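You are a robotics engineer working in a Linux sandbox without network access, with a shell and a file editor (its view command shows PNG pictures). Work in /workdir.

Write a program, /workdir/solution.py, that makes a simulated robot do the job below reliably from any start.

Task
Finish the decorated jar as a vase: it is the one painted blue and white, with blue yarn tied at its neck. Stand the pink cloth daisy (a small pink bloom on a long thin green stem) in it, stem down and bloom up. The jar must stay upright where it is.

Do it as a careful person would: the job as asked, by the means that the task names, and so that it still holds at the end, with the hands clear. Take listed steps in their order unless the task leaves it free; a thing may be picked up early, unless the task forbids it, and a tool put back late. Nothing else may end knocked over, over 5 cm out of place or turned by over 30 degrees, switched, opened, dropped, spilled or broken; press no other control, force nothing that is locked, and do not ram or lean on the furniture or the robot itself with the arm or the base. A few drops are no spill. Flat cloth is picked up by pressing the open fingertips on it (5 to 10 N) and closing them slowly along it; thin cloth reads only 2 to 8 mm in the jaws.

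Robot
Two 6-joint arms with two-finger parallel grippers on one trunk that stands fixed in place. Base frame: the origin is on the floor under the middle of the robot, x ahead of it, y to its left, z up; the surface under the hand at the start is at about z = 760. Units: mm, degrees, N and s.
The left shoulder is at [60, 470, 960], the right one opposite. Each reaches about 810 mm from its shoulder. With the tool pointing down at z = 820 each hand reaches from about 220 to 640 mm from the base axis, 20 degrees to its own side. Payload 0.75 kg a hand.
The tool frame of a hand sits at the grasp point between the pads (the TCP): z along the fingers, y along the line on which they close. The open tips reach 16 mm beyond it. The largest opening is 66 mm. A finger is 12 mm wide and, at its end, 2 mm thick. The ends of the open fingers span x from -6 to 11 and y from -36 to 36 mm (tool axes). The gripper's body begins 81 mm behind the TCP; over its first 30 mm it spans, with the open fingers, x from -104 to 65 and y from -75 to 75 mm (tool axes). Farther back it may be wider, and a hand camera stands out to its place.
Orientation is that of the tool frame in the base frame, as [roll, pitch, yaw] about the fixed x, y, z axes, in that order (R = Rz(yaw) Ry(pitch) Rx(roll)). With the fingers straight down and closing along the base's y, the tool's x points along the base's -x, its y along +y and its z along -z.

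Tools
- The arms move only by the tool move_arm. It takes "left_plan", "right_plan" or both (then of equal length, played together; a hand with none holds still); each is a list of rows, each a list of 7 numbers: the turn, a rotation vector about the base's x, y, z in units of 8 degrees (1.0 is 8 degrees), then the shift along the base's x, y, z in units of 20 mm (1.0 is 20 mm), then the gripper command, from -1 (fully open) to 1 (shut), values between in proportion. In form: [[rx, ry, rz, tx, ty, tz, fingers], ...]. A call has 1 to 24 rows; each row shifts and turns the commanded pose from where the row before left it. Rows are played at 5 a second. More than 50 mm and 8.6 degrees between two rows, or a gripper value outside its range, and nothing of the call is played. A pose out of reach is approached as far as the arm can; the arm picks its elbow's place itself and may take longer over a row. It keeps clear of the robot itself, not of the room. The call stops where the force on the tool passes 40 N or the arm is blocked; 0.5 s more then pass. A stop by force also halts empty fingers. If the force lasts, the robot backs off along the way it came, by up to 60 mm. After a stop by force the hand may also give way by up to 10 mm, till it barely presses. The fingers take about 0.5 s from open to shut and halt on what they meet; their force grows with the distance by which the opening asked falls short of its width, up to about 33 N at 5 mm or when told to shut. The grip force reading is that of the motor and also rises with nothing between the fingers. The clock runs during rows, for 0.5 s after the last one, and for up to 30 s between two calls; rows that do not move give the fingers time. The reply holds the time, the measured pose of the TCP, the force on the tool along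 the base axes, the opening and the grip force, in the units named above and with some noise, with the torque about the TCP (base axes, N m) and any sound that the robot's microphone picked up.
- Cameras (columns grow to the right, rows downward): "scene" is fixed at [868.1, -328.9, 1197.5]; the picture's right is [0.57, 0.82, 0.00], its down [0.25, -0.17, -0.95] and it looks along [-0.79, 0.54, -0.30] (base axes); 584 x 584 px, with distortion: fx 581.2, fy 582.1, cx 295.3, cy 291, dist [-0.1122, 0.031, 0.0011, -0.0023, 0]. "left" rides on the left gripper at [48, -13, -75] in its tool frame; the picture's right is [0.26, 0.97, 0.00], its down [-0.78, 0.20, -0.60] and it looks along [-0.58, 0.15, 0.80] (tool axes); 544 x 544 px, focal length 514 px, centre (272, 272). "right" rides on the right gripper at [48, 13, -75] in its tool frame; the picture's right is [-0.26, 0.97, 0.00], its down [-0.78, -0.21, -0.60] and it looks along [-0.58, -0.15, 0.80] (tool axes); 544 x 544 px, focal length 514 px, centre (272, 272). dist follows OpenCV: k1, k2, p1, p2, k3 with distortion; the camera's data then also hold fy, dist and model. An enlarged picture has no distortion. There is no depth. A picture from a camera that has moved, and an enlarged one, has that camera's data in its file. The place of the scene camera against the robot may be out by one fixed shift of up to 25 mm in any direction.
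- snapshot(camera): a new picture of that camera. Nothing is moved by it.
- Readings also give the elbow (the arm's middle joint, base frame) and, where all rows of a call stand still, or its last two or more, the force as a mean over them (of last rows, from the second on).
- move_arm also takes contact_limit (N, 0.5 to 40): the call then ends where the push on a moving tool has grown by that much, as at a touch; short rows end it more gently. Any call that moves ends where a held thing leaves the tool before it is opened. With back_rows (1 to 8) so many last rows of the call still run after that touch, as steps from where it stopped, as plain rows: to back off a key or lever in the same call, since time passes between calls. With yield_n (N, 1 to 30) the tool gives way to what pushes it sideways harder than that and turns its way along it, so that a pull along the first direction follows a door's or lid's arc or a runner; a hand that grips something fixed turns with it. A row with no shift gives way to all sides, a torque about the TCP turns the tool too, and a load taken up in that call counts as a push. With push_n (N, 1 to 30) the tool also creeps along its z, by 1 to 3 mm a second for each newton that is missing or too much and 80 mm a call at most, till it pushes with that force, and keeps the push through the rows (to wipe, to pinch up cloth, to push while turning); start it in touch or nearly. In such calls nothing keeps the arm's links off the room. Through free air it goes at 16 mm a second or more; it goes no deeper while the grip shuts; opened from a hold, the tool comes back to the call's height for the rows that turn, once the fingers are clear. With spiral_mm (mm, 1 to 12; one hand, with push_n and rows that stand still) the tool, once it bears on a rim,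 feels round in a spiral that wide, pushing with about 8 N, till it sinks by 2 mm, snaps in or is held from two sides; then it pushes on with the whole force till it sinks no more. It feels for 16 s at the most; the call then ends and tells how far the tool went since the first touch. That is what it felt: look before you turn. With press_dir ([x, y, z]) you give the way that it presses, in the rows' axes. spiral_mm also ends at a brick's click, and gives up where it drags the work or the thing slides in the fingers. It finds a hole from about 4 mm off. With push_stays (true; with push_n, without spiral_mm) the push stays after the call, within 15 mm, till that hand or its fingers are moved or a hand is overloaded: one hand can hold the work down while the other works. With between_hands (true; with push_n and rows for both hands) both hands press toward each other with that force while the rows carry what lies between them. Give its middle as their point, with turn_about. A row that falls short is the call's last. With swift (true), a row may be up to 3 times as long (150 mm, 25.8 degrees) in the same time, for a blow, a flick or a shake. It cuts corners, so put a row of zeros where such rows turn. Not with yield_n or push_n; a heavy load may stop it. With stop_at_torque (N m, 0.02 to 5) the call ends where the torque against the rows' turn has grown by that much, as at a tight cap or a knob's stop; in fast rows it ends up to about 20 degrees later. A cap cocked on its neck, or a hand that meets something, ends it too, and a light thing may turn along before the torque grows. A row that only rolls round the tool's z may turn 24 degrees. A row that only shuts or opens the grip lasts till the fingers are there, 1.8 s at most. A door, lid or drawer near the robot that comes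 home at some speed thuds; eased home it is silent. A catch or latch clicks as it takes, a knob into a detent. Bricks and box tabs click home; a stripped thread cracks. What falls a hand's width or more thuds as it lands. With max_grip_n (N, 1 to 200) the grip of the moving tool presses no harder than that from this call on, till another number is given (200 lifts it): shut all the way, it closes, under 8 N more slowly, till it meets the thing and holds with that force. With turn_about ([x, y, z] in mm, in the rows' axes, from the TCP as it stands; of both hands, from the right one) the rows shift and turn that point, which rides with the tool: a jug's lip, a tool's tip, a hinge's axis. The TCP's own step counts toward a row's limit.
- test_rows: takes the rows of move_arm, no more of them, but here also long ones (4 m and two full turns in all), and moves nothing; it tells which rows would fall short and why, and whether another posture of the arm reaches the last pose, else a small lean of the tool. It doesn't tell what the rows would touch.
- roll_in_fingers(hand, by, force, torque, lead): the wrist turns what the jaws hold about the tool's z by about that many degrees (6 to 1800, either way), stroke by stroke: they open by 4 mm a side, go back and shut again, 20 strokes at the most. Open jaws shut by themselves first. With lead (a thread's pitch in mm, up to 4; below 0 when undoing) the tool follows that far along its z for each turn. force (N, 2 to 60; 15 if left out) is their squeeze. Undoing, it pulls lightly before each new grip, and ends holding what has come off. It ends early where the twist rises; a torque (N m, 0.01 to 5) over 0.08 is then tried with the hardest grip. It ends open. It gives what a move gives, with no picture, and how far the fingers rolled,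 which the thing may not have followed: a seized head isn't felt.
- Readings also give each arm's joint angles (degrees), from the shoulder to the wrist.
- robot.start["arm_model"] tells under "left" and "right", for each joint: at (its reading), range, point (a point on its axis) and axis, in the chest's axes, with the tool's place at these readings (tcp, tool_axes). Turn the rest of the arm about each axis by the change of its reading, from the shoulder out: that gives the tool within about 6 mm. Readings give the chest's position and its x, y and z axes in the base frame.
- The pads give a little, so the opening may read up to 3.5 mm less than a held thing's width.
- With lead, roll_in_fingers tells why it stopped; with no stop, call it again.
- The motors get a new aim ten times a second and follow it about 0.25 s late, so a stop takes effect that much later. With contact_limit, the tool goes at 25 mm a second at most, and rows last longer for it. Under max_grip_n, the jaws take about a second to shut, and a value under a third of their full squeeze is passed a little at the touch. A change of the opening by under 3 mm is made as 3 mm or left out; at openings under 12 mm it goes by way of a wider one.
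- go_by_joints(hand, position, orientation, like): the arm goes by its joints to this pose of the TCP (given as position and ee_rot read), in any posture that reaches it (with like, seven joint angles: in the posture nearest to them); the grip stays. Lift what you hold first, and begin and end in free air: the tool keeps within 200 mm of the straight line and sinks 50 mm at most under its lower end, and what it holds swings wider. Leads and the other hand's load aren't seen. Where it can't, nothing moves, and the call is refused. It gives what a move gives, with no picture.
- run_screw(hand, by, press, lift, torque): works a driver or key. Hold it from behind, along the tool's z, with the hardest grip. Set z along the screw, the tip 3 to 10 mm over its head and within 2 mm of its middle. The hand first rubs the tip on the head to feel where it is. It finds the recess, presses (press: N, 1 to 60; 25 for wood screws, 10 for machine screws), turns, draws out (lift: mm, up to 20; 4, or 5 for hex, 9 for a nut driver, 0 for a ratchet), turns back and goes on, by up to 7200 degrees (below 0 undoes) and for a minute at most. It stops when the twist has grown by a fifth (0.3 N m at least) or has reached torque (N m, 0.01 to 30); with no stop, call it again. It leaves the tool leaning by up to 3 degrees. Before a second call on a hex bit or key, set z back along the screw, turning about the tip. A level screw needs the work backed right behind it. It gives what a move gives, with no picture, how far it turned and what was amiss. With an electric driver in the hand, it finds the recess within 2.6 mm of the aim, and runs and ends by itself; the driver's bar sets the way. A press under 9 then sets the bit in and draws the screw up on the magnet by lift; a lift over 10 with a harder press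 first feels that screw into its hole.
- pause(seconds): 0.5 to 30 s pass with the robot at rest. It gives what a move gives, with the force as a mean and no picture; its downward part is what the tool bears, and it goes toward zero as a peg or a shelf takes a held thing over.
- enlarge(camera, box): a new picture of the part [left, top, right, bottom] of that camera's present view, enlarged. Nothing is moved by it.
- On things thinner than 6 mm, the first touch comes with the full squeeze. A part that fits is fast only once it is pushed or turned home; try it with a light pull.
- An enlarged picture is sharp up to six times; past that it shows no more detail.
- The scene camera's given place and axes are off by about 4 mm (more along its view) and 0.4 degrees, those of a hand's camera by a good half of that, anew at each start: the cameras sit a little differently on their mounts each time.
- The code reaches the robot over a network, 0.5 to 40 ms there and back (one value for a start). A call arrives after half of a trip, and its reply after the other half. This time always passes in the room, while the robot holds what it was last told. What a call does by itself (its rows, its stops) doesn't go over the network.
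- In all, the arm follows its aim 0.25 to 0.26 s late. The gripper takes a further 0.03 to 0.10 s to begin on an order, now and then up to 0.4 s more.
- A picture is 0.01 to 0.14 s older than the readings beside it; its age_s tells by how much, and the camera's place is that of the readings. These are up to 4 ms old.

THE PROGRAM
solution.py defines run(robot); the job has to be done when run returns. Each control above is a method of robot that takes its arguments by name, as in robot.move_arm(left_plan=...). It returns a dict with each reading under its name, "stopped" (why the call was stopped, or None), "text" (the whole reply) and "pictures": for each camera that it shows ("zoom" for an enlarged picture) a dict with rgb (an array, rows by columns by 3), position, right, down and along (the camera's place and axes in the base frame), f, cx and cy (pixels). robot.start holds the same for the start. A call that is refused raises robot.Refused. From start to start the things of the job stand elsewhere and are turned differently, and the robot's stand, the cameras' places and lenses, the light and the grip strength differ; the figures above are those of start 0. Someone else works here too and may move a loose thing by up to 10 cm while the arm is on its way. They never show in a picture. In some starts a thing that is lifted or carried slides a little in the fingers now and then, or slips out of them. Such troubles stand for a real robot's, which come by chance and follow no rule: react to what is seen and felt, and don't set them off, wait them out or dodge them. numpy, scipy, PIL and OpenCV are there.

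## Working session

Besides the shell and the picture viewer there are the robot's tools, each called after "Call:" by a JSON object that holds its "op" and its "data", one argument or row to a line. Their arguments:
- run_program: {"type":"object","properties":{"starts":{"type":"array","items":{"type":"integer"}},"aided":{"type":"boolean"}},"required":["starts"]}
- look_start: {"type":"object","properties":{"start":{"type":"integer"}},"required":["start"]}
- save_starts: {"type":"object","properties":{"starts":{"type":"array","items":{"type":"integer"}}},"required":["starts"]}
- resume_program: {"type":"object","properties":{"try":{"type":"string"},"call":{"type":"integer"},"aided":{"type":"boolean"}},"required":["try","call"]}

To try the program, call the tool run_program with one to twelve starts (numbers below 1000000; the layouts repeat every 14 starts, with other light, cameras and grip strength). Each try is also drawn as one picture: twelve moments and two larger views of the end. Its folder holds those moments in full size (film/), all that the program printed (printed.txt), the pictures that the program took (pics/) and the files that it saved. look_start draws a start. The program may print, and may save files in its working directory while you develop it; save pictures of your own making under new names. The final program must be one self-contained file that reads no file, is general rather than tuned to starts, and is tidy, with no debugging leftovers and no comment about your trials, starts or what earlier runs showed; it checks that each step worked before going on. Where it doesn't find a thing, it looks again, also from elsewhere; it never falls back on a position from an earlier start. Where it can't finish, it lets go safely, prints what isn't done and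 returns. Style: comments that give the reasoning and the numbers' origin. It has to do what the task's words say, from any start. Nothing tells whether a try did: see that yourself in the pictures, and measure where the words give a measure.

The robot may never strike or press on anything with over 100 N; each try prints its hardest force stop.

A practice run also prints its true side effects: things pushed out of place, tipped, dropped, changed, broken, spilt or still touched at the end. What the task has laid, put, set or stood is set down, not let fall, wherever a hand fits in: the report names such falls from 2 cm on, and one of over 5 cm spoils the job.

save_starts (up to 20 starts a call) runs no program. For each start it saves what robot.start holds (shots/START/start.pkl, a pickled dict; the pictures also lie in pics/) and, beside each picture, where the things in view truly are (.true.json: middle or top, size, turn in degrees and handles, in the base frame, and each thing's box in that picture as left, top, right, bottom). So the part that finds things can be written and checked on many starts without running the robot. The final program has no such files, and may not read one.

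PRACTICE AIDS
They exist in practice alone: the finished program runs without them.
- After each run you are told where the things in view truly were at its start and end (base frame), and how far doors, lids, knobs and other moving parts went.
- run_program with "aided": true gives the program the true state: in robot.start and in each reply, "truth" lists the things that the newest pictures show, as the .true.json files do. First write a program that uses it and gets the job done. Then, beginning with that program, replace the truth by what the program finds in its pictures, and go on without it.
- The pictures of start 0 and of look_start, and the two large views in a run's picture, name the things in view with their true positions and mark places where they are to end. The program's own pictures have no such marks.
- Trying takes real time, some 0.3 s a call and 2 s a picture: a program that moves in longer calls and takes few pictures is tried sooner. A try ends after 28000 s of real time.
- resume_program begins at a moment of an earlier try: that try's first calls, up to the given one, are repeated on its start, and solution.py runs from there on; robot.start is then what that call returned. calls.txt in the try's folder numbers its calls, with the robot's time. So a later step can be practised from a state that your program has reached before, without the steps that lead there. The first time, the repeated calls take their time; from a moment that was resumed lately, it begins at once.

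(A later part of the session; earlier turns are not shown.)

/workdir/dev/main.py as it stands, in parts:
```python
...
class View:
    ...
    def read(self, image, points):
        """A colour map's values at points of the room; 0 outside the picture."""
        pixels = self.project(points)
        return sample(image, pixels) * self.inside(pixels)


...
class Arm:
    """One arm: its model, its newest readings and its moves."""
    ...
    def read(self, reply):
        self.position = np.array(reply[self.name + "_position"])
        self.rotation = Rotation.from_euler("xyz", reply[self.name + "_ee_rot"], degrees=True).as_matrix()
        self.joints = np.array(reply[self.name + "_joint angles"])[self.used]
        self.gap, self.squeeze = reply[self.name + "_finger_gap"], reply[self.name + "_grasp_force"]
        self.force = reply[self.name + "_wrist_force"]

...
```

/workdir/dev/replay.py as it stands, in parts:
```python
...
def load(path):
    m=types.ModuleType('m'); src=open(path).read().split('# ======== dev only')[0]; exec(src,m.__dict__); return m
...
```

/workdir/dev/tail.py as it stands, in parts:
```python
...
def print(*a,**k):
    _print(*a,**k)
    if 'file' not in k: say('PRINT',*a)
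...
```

```bash
cd /workdir && cat > dev/e_j.py <<'E'
import sys,pickle,numpy as np
log=pickle.load(open(f'runs/{sys.argv[1]}/log.pkl','rb')); a,b=int(sys.argv[2]),int(sys.argv[3])
for i,(name,kw,out,tag) in enumerate(log):
    if a<=i<=b and name in('move_arm','go_by_joints'):
        n='left' if 'left_plan' in kw or kw.get('hand')=='left' else 'right'
        rows=np.array(kw.get(n+'_plan',[[0]*7])); j=out[n+'_joint angles']
        print(i,tag,n,len(rows),np.round(rows[:,3:6].sum(0)*20,1),np.round(rows[:,:3].sum(0)*8,1),'->',out[n+'_position'],out[n+'_ee_rot'],j[:2]+j[3:],out[n+'_wrist_force'],out['stopped'] or '', [l for l in out['text'].split('\n') if 'short' in l or 'reach' in l])
E
python3 dev/e_j.py 034_start27 0 70; grep -v "traces" runs/034_start27/say.txt | cut -c1-230 | sed -n 8,50p
```

```text
8 pick_up right 12 [  87.7 -242.7  -64.4] [ 0.4 -0.2 -0. ] -> [362.0, -470.6, 1096.3] [179.6, -1.2, -179.8] [-0.4, -9.8, 94.0, 0.4, 97.1, -0.6] [14.8, 1.2, 8.0]  []
9 pick_up left 17 [ 44.3 -29.3 -57.1] [ -1.6  -5.3 -54.1] -> [329.3, 15.2, 1030.9] [179.6, 4.4, 125.8] [59.7, 34.4, 44.8, -0.9, 96.4, 5.4] [-0.3, -0.9, 4.7]  []
10 pick_up left 17 [  80.7  -33.1 -113.9] [  10.3  -19.5 -106.6] -> [408.5, -17.4, 914.8] [170.2, -8.7, 18.5] [56.3, 46.4, 46.2, -5.9, 75.6, -105.1] [-3.5, 2.9, 3.3]  []
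11 pick_up left 16 [ 31.4  -5.7 -51.5] [ 10.4 -12.4 -48. ] -> [440.2, -22.5, 859.9] [-178.6, -18.7, -33.1] [54.9, 50.4, 50.5, -9.2, 62.4, -154.9] [-4.1, 4.9, 3.3]  []
17 pick_up left 6 [  4.5   2.6 -42.3] [-3.5  1.2 -0.9] -> [445.1, -20.1, 819.9] [177.8, -19.8, -32.9] [53.4, 51.4, 56.6, -6.0, 52.8, -157.2] [3.0, -5.5, 4.4]  []
18 pick_up left 2 [-0.4  0.3 -2.5] [-0.   0.2  0.1] -> [444.4, -19.6, 818.1] [177.8, -19.8, -33.0] [53.4, 51.4, 57.0, -5.9, 52.3, -157.2] [3.8, -4.6, 6.2]  []
23 pick_up left 4 [ -2.8   0.5 -23.6] [ 0.2 -0.4  0.5] -> [443.5, -18.2, 796.0] [177.9, -19.7, -32.4] [53.4, 53.0, 58.3, -6.5, 49.6, -156.0] [2.3, -3.2, 5.7]  []
24 pick_up left 2 [-2.  -0.8 -2. ] [ 0.1 -0.3 -0.1] -> [441.4, -18.5, 792.3] [177.9, -19.9, -32.3] [53.7, 53.1, 59.0, -6.9, 48.8, -155.3] [3.6, -4.2, 4.8]  []
29 pick_up left 2 [-0.  -0.   2.2] [ 0.6  0.1 -0.2] -> [440.4, -17.5, 792.1] [178.7, -19.5, -32.6] [53.9, 53.2, 58.6, -7.5, 49.7, -155.0] [-8.3, 10.8, 3.8]  []
30 pick_up left 2 [ 0.8 -0.8  2. ] [-0.1  0.2 -0.2] -> [440.4, -17.6, 792.1] [178.7, -19.5, -32.7] [53.9, 53.2, 58.6, -7.5, 49.7, -155.1] [-7.7, 11.3, 2.3]  []
31 pick_up left 2 [ 0.8 -0.7  2. ] [-0.1  0.2 -0.1] -> [440.6, -17.9, 793.3] [178.8, -19.4, -32.9] [53.9, 53.2, 58.3, -7.5, 50.0, -155.4] [-13.4, 19.2, 1.3]  []
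32 pick_up left 6 [0. 0. 0.] [0. 0. 0.] -> [440.7, -19.8, 795.7] [178.6, -19.3, -33.1] [53.9, 53.4, 57.5, -7.1, 50.7, -155.9] [-14.2, 19.2, 3.0]  []
33 pick_up left 3 [  0.5   1.5 -17.6] [-0.1 -0.1  0.4] -> [441.8, -20.5, 782.0] [178.4, -19.6, -32.8] [53.8, 54.7, 57.7, -7.2, 48.8, -155.4] [2.9, -4.9, 4.8]  []
34 pick_up left 2 [-0.6  2.2 -3.9] [0.2 0.1 0.1] -> [441.1, -18.6, 778.4] [178.5, -19.4, -32.5] [53.8, 54.8, 58.2, -7.4, 48.4, -154.9] [2.5, -3.6, 5.1]  []
35 pick_up left 6 [0. 0. 0.] [0. 0. 0.] -> [439.6, -19.9, 776.3] [178.5, -19.5, -32.8] [54.0, 55.0, 58.3, -7.4, 48.1, -155.1] [-4.7, 3.1, 4.3]  []
36 pick_up left 10 [ 1.6  1.6 96.8] [0.1 0.1 0.1] -> [439.6, -12.1, 842.2] [179.8, -16.6, -33.1] [53.6, 50.1, 54.0, -6.4, 60.3, -157.2] [-1.2, 0.1, -9.4]  []
44 lay_down left 4 [-27.5 -52.1  17.1] [-1.6 -3.1  3.2] -> [416.3, -66.8, 886.6] [179.1, -22.3, -29.6] [59.5, 53.4, 40.3, -11.0, 66.6, -147.7] [-14.8, 26.9, -2.0]  []
48 lay_down left 11 [ -3.4   4.3 -93.8] [ 0.5  3.  -0.1] -> [412.1, -63.7, 798.2] [178.2, -20.1, -29.4] [59.2, 58.6, 46.8, -9.9, 56.5, -146.4] [3.7, -4.5, 5.6]  []
49 lay_down left 2 [ 1.   0.7 -5.3] [0.2 0.7 0. ] -> [411.6, -62.0, 788.8] [178.2, -19.1, -29.4] [58.9, 59.6, 46.5, -9.3, 56.6, -146.9] [-15.8, 24.1, 2.0]  []
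50 lay_down left 2 [ 1.5 -1.   4.1] [-0.3 -0.2  0. ] -> [414.0, -63.0, 791.5] [177.9, -19.2, -29.2] [58.8, 59.9, 45.4, -9.0, 57.2, -147.1] [-7.7, 11.4, 2.8]  []
51 lay_down left 4 [ -0.9  -0.  -10.6] [-0.  -0.2 -0.1] -> [414.9, -63.4, 785.3] [177.7, -19.8, -29.1] [58.7, 60.1, 46.3, -9.3, 55.4, -146.8] [3.8, -5.3, 5.7]  []
52 lay_down left 6 [0. 0. 0.] [0. 0. 0.] -> [415.2, -63.4, 784.7] [177.8, -19.9, -29.1] [58.7, 60.1, 46.5, -9.4, 55.2, -146.6] [8.7, -12.5, -0.3]  []
53 lay_down left 9 [-2.1  0.4 91.2] [ 0.4  0.3 -0.2] -> [411.1, -58.2, 842.5] [179.5, -16.7, -29.9] [58.7, 57.4, 39.8, -8.1, 68.0, -149.2] [-0.5, -0.4, -8.5]  []
61 pick_up left 18 [-103.5    1.6  189.8] [-25.5  12.8  70.1] -> [312.9, -68.1, 1038.5] [159.4, -5.5, 46.2] [69.3, 43.7, 29.1, -13.5, 90.5, -67.6] [3.9, -9.2, -4.4]  []
62 pick_up left 17 [-98.2  67.  141.3] [-25.3  20.1  62.2] -> [215.4, -7.8, 1190.2] [170.8, 19.9, 113.2] [76.9, 37.2, 7.6, -14.0, 116.5, 3.3] [0.0, 2.8, -11.6]  []
63 pick_up right 19 [ 74.  197.4 -95.3] [ 0.1 -0.7 78.9] -> [429.5, -277.4, 1005.1] [178.7, 0.4, -101.5] [27.0, 12.2, 84.8, 1.1, 83.9, -51.7] [-14.1, -7.3, -4.5]  []
64 pick_up right 19 [ -87.8  224.  -139.2] [-0.  -0.5 79.1] -> [342.9, -55.3, 864.1] [178.8, 1.4, -22.1] [55.2, 36.3, 73.8, 1.1, 71.4, -103.1] [-10.7, -16.2, 1.1]  []
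[7 2s]     bloom 0.7 slid 3.8 
[7 2s]    resting left 127 [[333.4  45.1 779.8]  [512.5 -72.6 762. ]] 
[7 2s] spot [[329.3  48.9 780.1]  [508.8 -68.1 762.3]] 
[7 2s] plan (400, 'left', (135, -1, 25, 0), None) cpu 0.0 
[8 8s] park right 
[16 20s] look [('s', 499, ([ 0. ,  0.4, -0. ,  6.2, 10.4, -9.3])), ('l', 152, ([ 1.5, -1.8, -0.3, -2.4, -3. , -0.3])), ('r', 146, ([ 0.1, -0.8, -2.7,  1.8, -1.1,  0.5]))] jar [ 473.5 -321.7  760. ] 
[16 20s]     bloom 0.61 slid -4.5 
[16 20s]   lying moved [ 1.2  0.  -0.9] height [8.  1.4] 
[18 24s]     settle left [ 0.3 -0.2 -0.7] calls 2 
[22 25s] look [('s', 576, ([ 0. ,  0.4, -0. ,  7. , 11.5, -8.9])), ('l', 125, ([ 1.3, -1.1, -0.7, -1.8, -2.4, -0.9]))] jar [ 474.8 -321.   760. ] 
[22 25s]     bloom 0.42 slid -0.2 
[22 25s]   lying moved [ 0.4  0.6 -0.5] height [7.5 0.7] 
[24 28s]     settle left [ 0.1 -0.5  1.7] calls 2 
[28 29s] look [('s', 594, ([ 0. ,  0.4, -0. ,  7.6, 12.3, -8.6])), ('l', 95, ([ 0.9, -1.1, -0.7, -1.9, -1.9, -1. ]))] jar [ 475.2 -320.3  760. ] 
[28 29s]     bloom 0.42 slid 2.3 
[28 29s]   lying moved [-0.4  1.2 -0.3] height [ 7.2 -0.1] 
[31 32s]     settle left [ 0.6 -0.4  0.8] calls 3 
[32 34s] fingers 0.4 gap 20.1 at [440.7 -19.8 795.7] 
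[34 36s]     settle left [ 0.1  0.3 -0.3] calls 2 
[35 39s] fingers 1.0 gap 1.4 at [439.6 -19.9 776.3] 
[40 43s] look [('s', 704, ([ 0. ,  0.4, -0. ,  7.8, 12.7, -8.5])), ('l', 188, ([ 1.4, -1.2, -0.5, -0.4, -1.3, -0.7]))] jar [ 475.2 -319.7  760. ] 
[40 43s]     bloom 0.0 slid 0.0 
[40 43s] holds True gap 1.4 calls 0 
[43 44s] look [('s', 704, ([ 0. ,  0.4, -0. ,  7.8, 12.7, -8.5])), ('r', 146, ([ 0.1, -0.8, -2.7,  2.7, -0.5,  1.1]))] jar [ 476.  -320.8  760. ] 
[43 44s] plan (24, 'right', (32, -1, 5, 0), 90) cpu 0.2 
[47 47s] look [('s', 811, ([ 0. ,  0.4, -0. ,  7.9, 13. , -8.4])), ('l', 171, ([ 1.2, -1.7, -0. , -0.8, -1.9,  0.3]))] jar [ 479.9 -323.3  760. ] 
[47 47s] holds True gap 1.4 calls 0 
[50 52s]     settle left [-0.9 -0.   1.4] calls 3 
[52 56s] fingers -0.3 gap 42.7 at [415.2 -63.4 784.7] 
[53 58s] PUT DOWN 
[57 59s] look [('s', 926, ([ 0. ,  0.4, -0. ,  7.8, 13. , -8.4])), ('l', 196, ([ 1.3, -1.9, -0.1, -1. , -1.3, -0.5])), ('r', 146, ([ 0.1, -0.8, -2.7,  2.9, -0.2,  1.1]))] jar [ 475.9 -320.5  760. ] 
[58 59s]     bloom 0.32 slid -14.9 
[58 59s]    resting scene 8 [[  519.5  -934.2   778.3]  [  551.8 -1146.1   760.5]] 
[59 59s]     bloom 0.22 slid -8.7 
[59 59s]    resting scene 5 [[  519.6  -832.9   778.8]  [  534.9 -1046.7   761. ]] 
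[60 59s]     bloom 0.37 slid 5.2 
[60 59s]    resting scene 137 [[ 289.3  -27.9  779.9]  [ 487.9 -108.3  762.1]] 
[60 59s]     bloom 0.49 slid 2.3 
[60 59s]    resting left 114 [[ 287.5  -29.2  779.7]  [ 487.  -107.6  761.9]] 
[60 59s] spot [[ 289.3  -27.9  779.9]  [ 487.9 -108.3  762.1]] 
[60 59s] plan (24, 'right', (32, -1, 5, 0), 90) cpu 0.2 
[62 69s] aim left True [ 76.9  37.2   7.6 -14.  116.5   3.3] 
[70 78s] look [('s', 1166, ([ 0. ,  0.4, -0. ,  7.8, 13. , -8.4])), ('l', 238, ([ 0.2, -1.6,  1.9, -0.9,  2.8,  0.3])), ('r', 141, ([ 1. , -1. , -2.9, -2.3,  2.7,  0.3]))] jar [ 476.1 -318.1  760. ] 
```

```bash
cd /workdir && cat > solution.py <<'E'
import pickle
def run(robot):
    s=robot.start
    print({k[5:]:v for k,v in s.items() if k.startswith('left_') and k[5:] in('position','ee_rot','joint angles','wrist_force')}, s.get('stopped'))
    print([l for l in s['text'].split('\n') if not l.startswith(('left_','right_','chest','clock'))])
E
```

```text
(no output)
```

Call:
{"op": "resume_program", "data": {
  "try": "036_start538",
  "call": 31
}}

```text
start 538: the program ran to its end; ended at 24 s after 0 calls; force stops 0; side effects: none; picture: runs/045_start538/film.png
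truly, at the start (base frame, mm): cloth daisy middle [498.0, 105.0, 781.0], turned 75.0 degrees; leaf-patterned jar middle [458.0, -85.0, 827.0], turned 63.0 degrees; length of yarn middle [487.0, -241.0, 708.0]
truly, at the end (base frame, mm): cloth daisy middle [561.0, 14.0, 779.0], turned 84.0 degrees; leaf-patterned jar middle [458.0, -85.0, 827.0], turned 63.0 degrees; banding wheel head middle [730.0, 320.0, 814.0], turned to -0.0 degrees (shut 0.0, open 360.0); banding wheel middle [730.0, 320.0, 781.0], turned -90.0 degrees; length of yarn middle [487.0, -241.0, 708.0]; blue paint pot lid middle [905.0, 245.0, 818.0], turned -80.0 degrees; blue paint pot middle [905.0, 245.0, 790.0], turned -80.0 degrees; square glass jar middle [665.0, 495.0, 822.0], turned -90.0 degrees; old label middle [915.0, 338.0, 809.0], turned 0.0 degrees
truly, parts that move: banding wheel head turns from 0 (shut) to 360 (open) degrees: -0 at the start, -0 to -0 on the way, -0 at the end
{'position': [557.5, 84.8, 884.5], 'ee_rot': [-167.5, -10.2, -100.5], 'wrist_force': [-23.9, 18.7, -0.7], 'joint angles': [36.6, 53.0, 0.0, 40.2, 3.6, 71.1, 116.5]} None
["left joints allow a turn about the tool's z of: [290.0, -50.0]"]
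```

Call:
{"op": "resume_program", "data": {
  "try": "036_start538",
  "call": 40
}}

```text
start 538: the program ran to its end; ended at 30 s after 0 calls; force stops 0; side effects: none; picture: runs/046_start538/film.png
truly, at the start (base frame, mm): cloth daisy middle [498.0, 105.0, 781.0], turned 75.0 degrees; leaf-patterned jar middle [458.0, -85.0, 827.0], turned 63.0 degrees; length of yarn middle [487.0, -241.0, 708.0]
truly, at the end (base frame, mm): cloth daisy middle [561.0, 14.0, 779.0], turned 84.0 degrees; leaf-patterned jar middle [458.0, -85.0, 827.0], turned 63.0 degrees; banding wheel head middle [730.0, 320.0, 814.0], turned to -0.0 degrees (shut 0.0, open 360.0); banding wheel middle [730.0, 320.0, 781.0], turned -90.0 degrees; length of yarn middle [487.0, -241.0, 708.0]; blue paint pot lid middle [905.0, 245.0, 818.0], turned -80.0 degrees; square glass jar middle [665.0, 495.0, 822.0], turned -90.0 degrees
truly, parts that move: banding wheel head turns from 0 (shut) to 360 (open) degrees: -0 at the start, -0 to -0 on the way, -0 at the end
{'position': [564.9, 94.3, 817.7], 'ee_rot': [-171.2, -5.9, -103.5], 'wrist_force': [7.6, -5.9, 4.5], 'joint angles': [36.0, 63.1, 0.0, 32.3, 2.1, 74.1, 112.5]} None
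["left joints allow a turn about the tool's z of: [280.0, -60.0]"]
```

Call:
{"op": "resume_program", "data": {
  "try": "036_start538",
  "call": 46
}}

```text
start 538: the program ran to its end; ended at 33 s after 0 calls; force stops 0; side effects: none; picture: runs/047_start538/film.png
truly, at the start (base frame, mm): cloth daisy middle [498.0, 105.0, 781.0], turned 75.0 degrees; leaf-patterned jar middle [458.0, -85.0, 827.0], turned 63.0 degrees; length of yarn middle [487.0, -241.0, 708.0]
truly, at the end (base frame, mm): cloth daisy middle [561.0, 14.0, 779.0], turned 84.0 degrees; leaf-patterned jar middle [458.0, -85.0, 827.0], turned 63.0 degrees; banding wheel head middle [730.0, 320.0, 814.0], turned to -0.0 degrees (shut 0.0, open 360.0); banding wheel middle [730.0, 320.0, 781.0], turned -90.0 degrees; length of yarn middle [487.0, -241.0, 708.0]; blue paint pot middle [905.0, 245.0, 790.0], turned -80.0 degrees; blue paint pot lid middle [905.0, 245.0, 818.0], turned -80.0 degrees; square glass jar middle [665.0, 495.0, 822.0], turned -90.0 degrees; square glass jar middle [915.0, 375.0, 822.0], turned -90.0 degrees; white paint pot middle [995.0, 235.0, 790.0], turned -98.0 degrees; white paint pot lid middle [995.0, 235.0, 818.0], turned -98.0 degrees
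truly, parts that move: banding wheel head turns from 0 (shut) to 360 (open) degrees: -0 at the start, -0 to -0 on the way, -0 at the end
{'position': [572.0, 103.7, 797.0], 'ee_rot': [-171.5, -5.0, -103.6], 'wrist_force': [-26.9, 18.5, 3.0], 'joint angles': [35.1, 65.6, 0.0, 31.3, 1.6, 73.3, 111.5]} None
["left joints allow a turn about the tool's z of: [280.0, -60.0]"]
```

Call:
{"op": "resume_program", "data": {
  "try": "036_start538",
  "call": 56
}}

```text
start 538: the program ran to its end; ended at 41 s after 0 calls; force stops 0; side effects: none; picture: runs/048_start538/film.png
truly, at the start (base frame, mm): cloth daisy middle [498.0, 105.0, 781.0], turned 75.0 degrees; leaf-patterned jar middle [458.0, -85.0, 827.0], turned 63.0 degrees; length of yarn middle [487.0, -241.0, 708.0]
truly, at the end (base frame, mm): cloth daisy middle [561.0, 14.0, 779.0], turned 84.0 degrees; leaf-patterned jar middle [458.0, -85.0, 827.0], turned 63.0 degrees; banding wheel middle [730.0, 320.0, 781.0], turned -90.0 degrees; banding wheel head middle [730.0, 320.0, 814.0], turned to -0.0 degrees (shut 0.0, open 360.0); length of yarn middle [487.0, -241.0, 708.0]; blue paint pot middle [905.0, 245.0, 790.0], turned -80.0 degrees; blue paint pot lid middle [905.0, 245.0, 818.0], turned -80.0 degrees; square glass jar middle [665.0, 495.0, 822.0], turned -90.0 degrees; square glass jar middle [915.0, 375.0, 822.0], turned -90.0 degrees; white paint pot middle [995.0, 235.0, 790.0], turned -98.0 degrees
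truly, parts that move: banding wheel head turns from 0 (shut) to 360 (open) degrees: -0 at the start, -0 to -0 on the way, -0 at the end
{'position': [571.5, 101.8, 779.9], 'ee_rot': [-171.9, -4.6, -104.9], 'wrist_force': [3.4, -1.9, 2.4], 'joint angles': [35.2, 68.3, 0.0, 29.1, 1.6, 73.4, 110.3]} None
["left joints allow a turn about the tool's z of: [280.0, -60.0]"]
```

Call:
{"op": "resume_program", "data": {
  "try": "036_start538",
  "call": 58
}}

```text
start 538: the program ran to its end; ended at 46 s after 0 calls; force stops 0; side effects: daisy is still touched; picture: runs/049_start538/film.png
truly, at the start (base frame, mm): cloth daisy middle [498.0, 105.0, 781.0], turned 75.0 degrees; leaf-patterned jar middle [458.0, -85.0, 827.0], turned 63.0 degrees; length of yarn middle [487.0, -241.0, 708.0]
truly, at the end (base frame, mm): cloth daisy middle [562.0, 13.0, 848.0], turned 83.0 degrees; leaf-patterned jar middle [458.0, -85.0, 827.0], turned 63.0 degrees; banding wheel head middle [730.0, 320.0, 814.0], turned to -0.0 degrees (shut 0.0, open 360.0); banding wheel middle [730.0, 320.0, 781.0], turned -90.0 degrees; length of yarn middle [487.0, -241.0, 708.0]; square glass jar middle [665.0, 495.0, 822.0], turned -90.0 degrees; old label middle [915.0, 338.0, 809.0], turned 0.0 degrees; square glass jar middle [915.0, 375.0, 822.0], turned -90.0 degrees; white paint pot lid middle [995.0, 235.0, 818.0], turned -98.0 degrees
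truly, parts that move: banding wheel head turns from 0 (shut) to 360 (open) degrees: -0 at the start, -0 to -0 on the way, -0 at the end
{'position': [568.5, 105.5, 830.2], 'ee_rot': [-174.0, -3.6, -104.2], 'wrist_force': [7.8, -5.4, -5.7], 'joint angles': [35.2, 70.8, 0.0, 14.1, 1.2, 88.1, 111.2]} None
['left hand out of reach, approached as far as the arm can: row 8 (row 8: joint 2 at its end (1 is at the shoulder); short by 12.0 mm and 0.0 degrees)', "left joints allow a turn about the tool's z of: [280.0, -60.0]"]
```

```bash
cd /workdir && cp dev/final_035.py solution.py && cat > dev/e_lead.py <<'E'
import sys,glob,pickle,re,collections; sys.path.insert(0,'/workdir/dev')
import numpy as np
import main as M
from scipy.spatial.transform import Rotation as Ro
np.set_printoptions(precision=1,suppress=True,linewidth=200)
class R: pass
stops=collections.Counter(); rows=[]; notes=collections.Counter()
for f in sorted(glob.glob('runs/0*_start*/log.pkl')):
    if int(f.split('/')[1][:3])<int(sys.argv[1]): continue
    log=pickle.load(open(f,'rb')); r=R(); r.start=log[0][2]
    arms={n:M.Arm(r,n) for n in('left','right')}
    cmd={n:(a.position.copy(),a.rotation.copy()) for n,a in arms.items()}
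    for i,(name,kw,out,tag) in enumerate(log):
        if name not in('move_arm','go_by_joints'): continue
        n='left' if 'left_plan' in kw or kw.get('hand')=='left' else 'right'
        A=arms[n]; A.read(out); p,Rm=cmd[n]
        for l in out['text'].split('\n'):
            if 'out of reach' in l: notes[f.split('/')[1]+' '+l[-90:]]+=1
        if name=='go_by_joints': cmd[n]=(np.array(kw['position']),Ro.from_euler('xyz',kw['orientation'],degrees=True).as_matrix()); continue
        _,sh,el,_,wr,_,tcp=A.points; L=np.linalg.norm(el-sh)+np.linalg.norm(wr-el)
        sl=lambda p,Rm: L-np.linalg.norm(p+Rm@A.tool.T@(wr-tcp)-sh)
        least=999
        for row in np.array(kw[n+'_plan']):
            p=p+20*row[3:6]; Rm=Ro.from_rotvec(8*row[:3],degrees=True).as_matrix()@Rm; least=min(least,sl(p,Rm))
        if out['stopped']:
            stops[re.sub(r'\d+|left|right','',out['stopped'])]+=1
            if 'force' in out['stopped']: print('force stop',f.split('/')[1],i,tag,A.joints,'least cmd slack',round(least))
            cmd[n]=(A.position.copy(),A.rotation.copy()); continue
        cmd[n]=(p,Rm)
        rows.append((f.split('/')[1],i,sl(p,Rm),sl(A.position,A.rotation),A.joints[2],np.linalg.norm(A.force),*(p-A.position),np.degrees(Ro.from_matrix(Rm@A.rotation.T).magnitude()),least))
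print(stops); print(notes)
X=np.array([r[2:] for r in rows])
print('lead xyz, rot pct',np.percentile(X[:,4:8],[0,1,50,99,100],axis=0))
for lo,hi in ((0,30),(30,36),(36,42),(42,48),(48,55),(55,65),(65,80),(80,180)):
    m=(X[:,2]>=lo)&(X[:,2]<hi)
    print(lo,hi,m.sum(),'cmd slack - real slack',np.percentile(X[m,0]-X[m,1],[0,5,50,95,100]),'force',np.percentile(X[m,3],[50,90,99,100]))
for r in sorted(rows,key=lambda r:r[-1])[:15]: print(r[:2],np.array(r[2:]))
E
python3 dev/e_lead.py 14; cat dev/e_mc.py
```

```text
force stop 015_start82 41 pick_up [  58.8   29.1  106.8   -2.1   41.9 -102.7] least cmd slack 202
force stop 017_start166 105 pick_up [  54.6   29.7  105.6   10.9   46.  -111. ] least cmd slack 198
Counter({'stopped in row  ( hand): the held thing  the tool; the commanded pose is now the measured one': 4, 'stopped in row  ( hand): the force on the tool passed its limit at  N (the readings are from after the stop); the commanded pose is now the measured one': 2})
Counter({'019_start3  far as the arm can: row 4 (row 4: the arm is stretched; short by 13.0 mm and 6.0 degrees)': 1})
lead xyz, rot pct [[-11.2 -13.7 -24.5   0. ]
 [ -5.3  -7.7  -9.2   0.3]
 [  1.5  -1.3   0.    1.3]
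 [  7.7   7.1  31.7   4.2]
 [ 56.3  10.6  68.9  54.1]]
0 30 7 cmd slack - real slack [-4.7 -4.6 -1.9  7.5  8. ] force [ 9.5 19.7 30.1 31.2]
30 36 7 cmd slack - real slack [-5.  -4.   1.6  5.4  6.1] force [11.9 32.3 34.6 34.8]
36 42 47 cmd slack - real slack [-7.1 -6.2  0.6  5.   6.6] force [19.9 32.1 34.4 34.9]
42 48 88 cmd slack - real slack [-13.7  -7.   -1.2   4.2   5.9] force [20.9 31.  33.6 34.9]
48 55 347 cmd slack - real slack [-14.2  -6.3  -2.3   3.1   7.6] force [14.6 28.5 30.7 32.8]
55 65 737 cmd slack - real slack [-17.7  -5.8  -1.1   3.1   8.1] force [12.7 25.3 29.  30.2]
65 80 1601 cmd slack - real slack [-8.1 -4.9 -0.6  3.5 10.4] force [ 9.  21.1 24.2 26.6]
80 180 2837 cmd slack - real slack [-9.  -4.7 -0.4  4.7 10.2] force [ 8.2 17.5 20.9 35. ]
('019_start3', 99) [-4.8 -0.1 13.1  7.4 54.7 -4.9 41.1 54.1 -4.8]
('019_start3', 106) [ 14.8  28.   46.2  32.2  50.  -10.6  67.5  53.8  -3.2]
('022_start6', 241) [ 3.   7.3 29.1  8.2  6.6 -5.5 28.9  2.7  3. ]
('022_start6', 249) [42.9 43.7 55.  20.7 -4.9  5.7 27.1  2.4  3.1]
('022_start1', 110) [ 3.2  6.6 28.   9.5  4.5 -5.1 27.7  2.5  3.2]
('022_start1', 115) [78.4 76.5 69.4 22.6 -3.5  2.9  6.6  1.3  3.3]
('034_start27', 62) [ 4.   0.6  7.6 11.9 -2.5  9.1 12.2  1.9  3.9]
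('034_start17', 12) [140.6 135.7  89.4  20.   -1.3  -1.8   4.1   2.3   4.8]
('024_start17', 12) [140.6 136.2  89.5  19.9  -1.   -1.5   4.4   2.3   4.8]
('024_start21', 49) [ 4.8  6.7 28.2 31.2 -0.7 -1.7 -1.   0.4  4.8]
('024_start21', 61) [28.2 27.  45.6 31.1 -0.1  5.8 11.1  1.6  5.6]
('022_start3', 110) [ 8.6  8.4 30.2 30.6 -1.  -0.5  0.4  1.2  8.6]
('022_start6', 149) [ 8.8 13.9 35.5 34.8  4.6 -1.7  3.1  0.6  8.8]
('022_start6', 156) [64.7 65.9 65.2 22.2 -2.4  2.1 14.7  1.2  9.1]
('019_start3', 98) [ 9.3  1.3 19.   5.9 -1.1 -1.2 16.1  4.3  9.3]
import sys,pickle,numpy as np,time
sys.path.insert(0,'dev')
from replay import load
np.set_printoptions(precision=0,suppress=True,linewidth=200)
m=load('dev/main.py')
class R: pass
log=pickle.load(open('runs/021_start322/log.pkl','rb')); r=R(); r.start=log[0][2]
arms=[m.Arm(r,n) for n in('left','right')]
eye=np.array(r.start['pictures']['scene']['position'])
rng=np.random.default_rng(int(sys.argv[1])); n=0; out=[]
t=time.time()
while n<int(sys.argv[2]):
    jar=np.array([rng.uniform(380,570),rng.uniform(-340,150),760])
    mid=jar+rng.uniform(120,340)*m.level(rng.uniform(0,360)); h=rng.uniform(0,360)
    d=m.Rod.resting(np.r_[(mid+107*m.level(h))[:2],m.LYING_Z],h)
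    pts=d.at(np.linspace(0,215,12))
    if pts[:,0].min()<260 or m.distance(pts[:,:2],jar[:2]).min()<75 or mid[0]>540: continue
    # one arm has both within the task's reach
    ok=[a for a in arms if m.distance(mid[:2],a.shoulder[:2])<600 and m.distance(jar[:2],a.shoulder[:2])<740]
    if not ok: continue
    n+=1
    p=m.plan_pick(arms,d,jar,eye)
    s='none' if p is None else 'carry' if p.carry else 'relay'
    out.append(s)
    if s!='carry': print(s,'jar',jar[:2],'top',d.top[:2],'tip',d.tip[:2],p and (p.arm.name,tuple(p.grasp)),[m.reaches_jar(a,jar) for a in arms],'d',[round(m.distance(d.top[:2],a.shoulder[:2])) for a in arms],flush=True)
from collections import Counter
print(Counter(out),round(time.time()-t))
```

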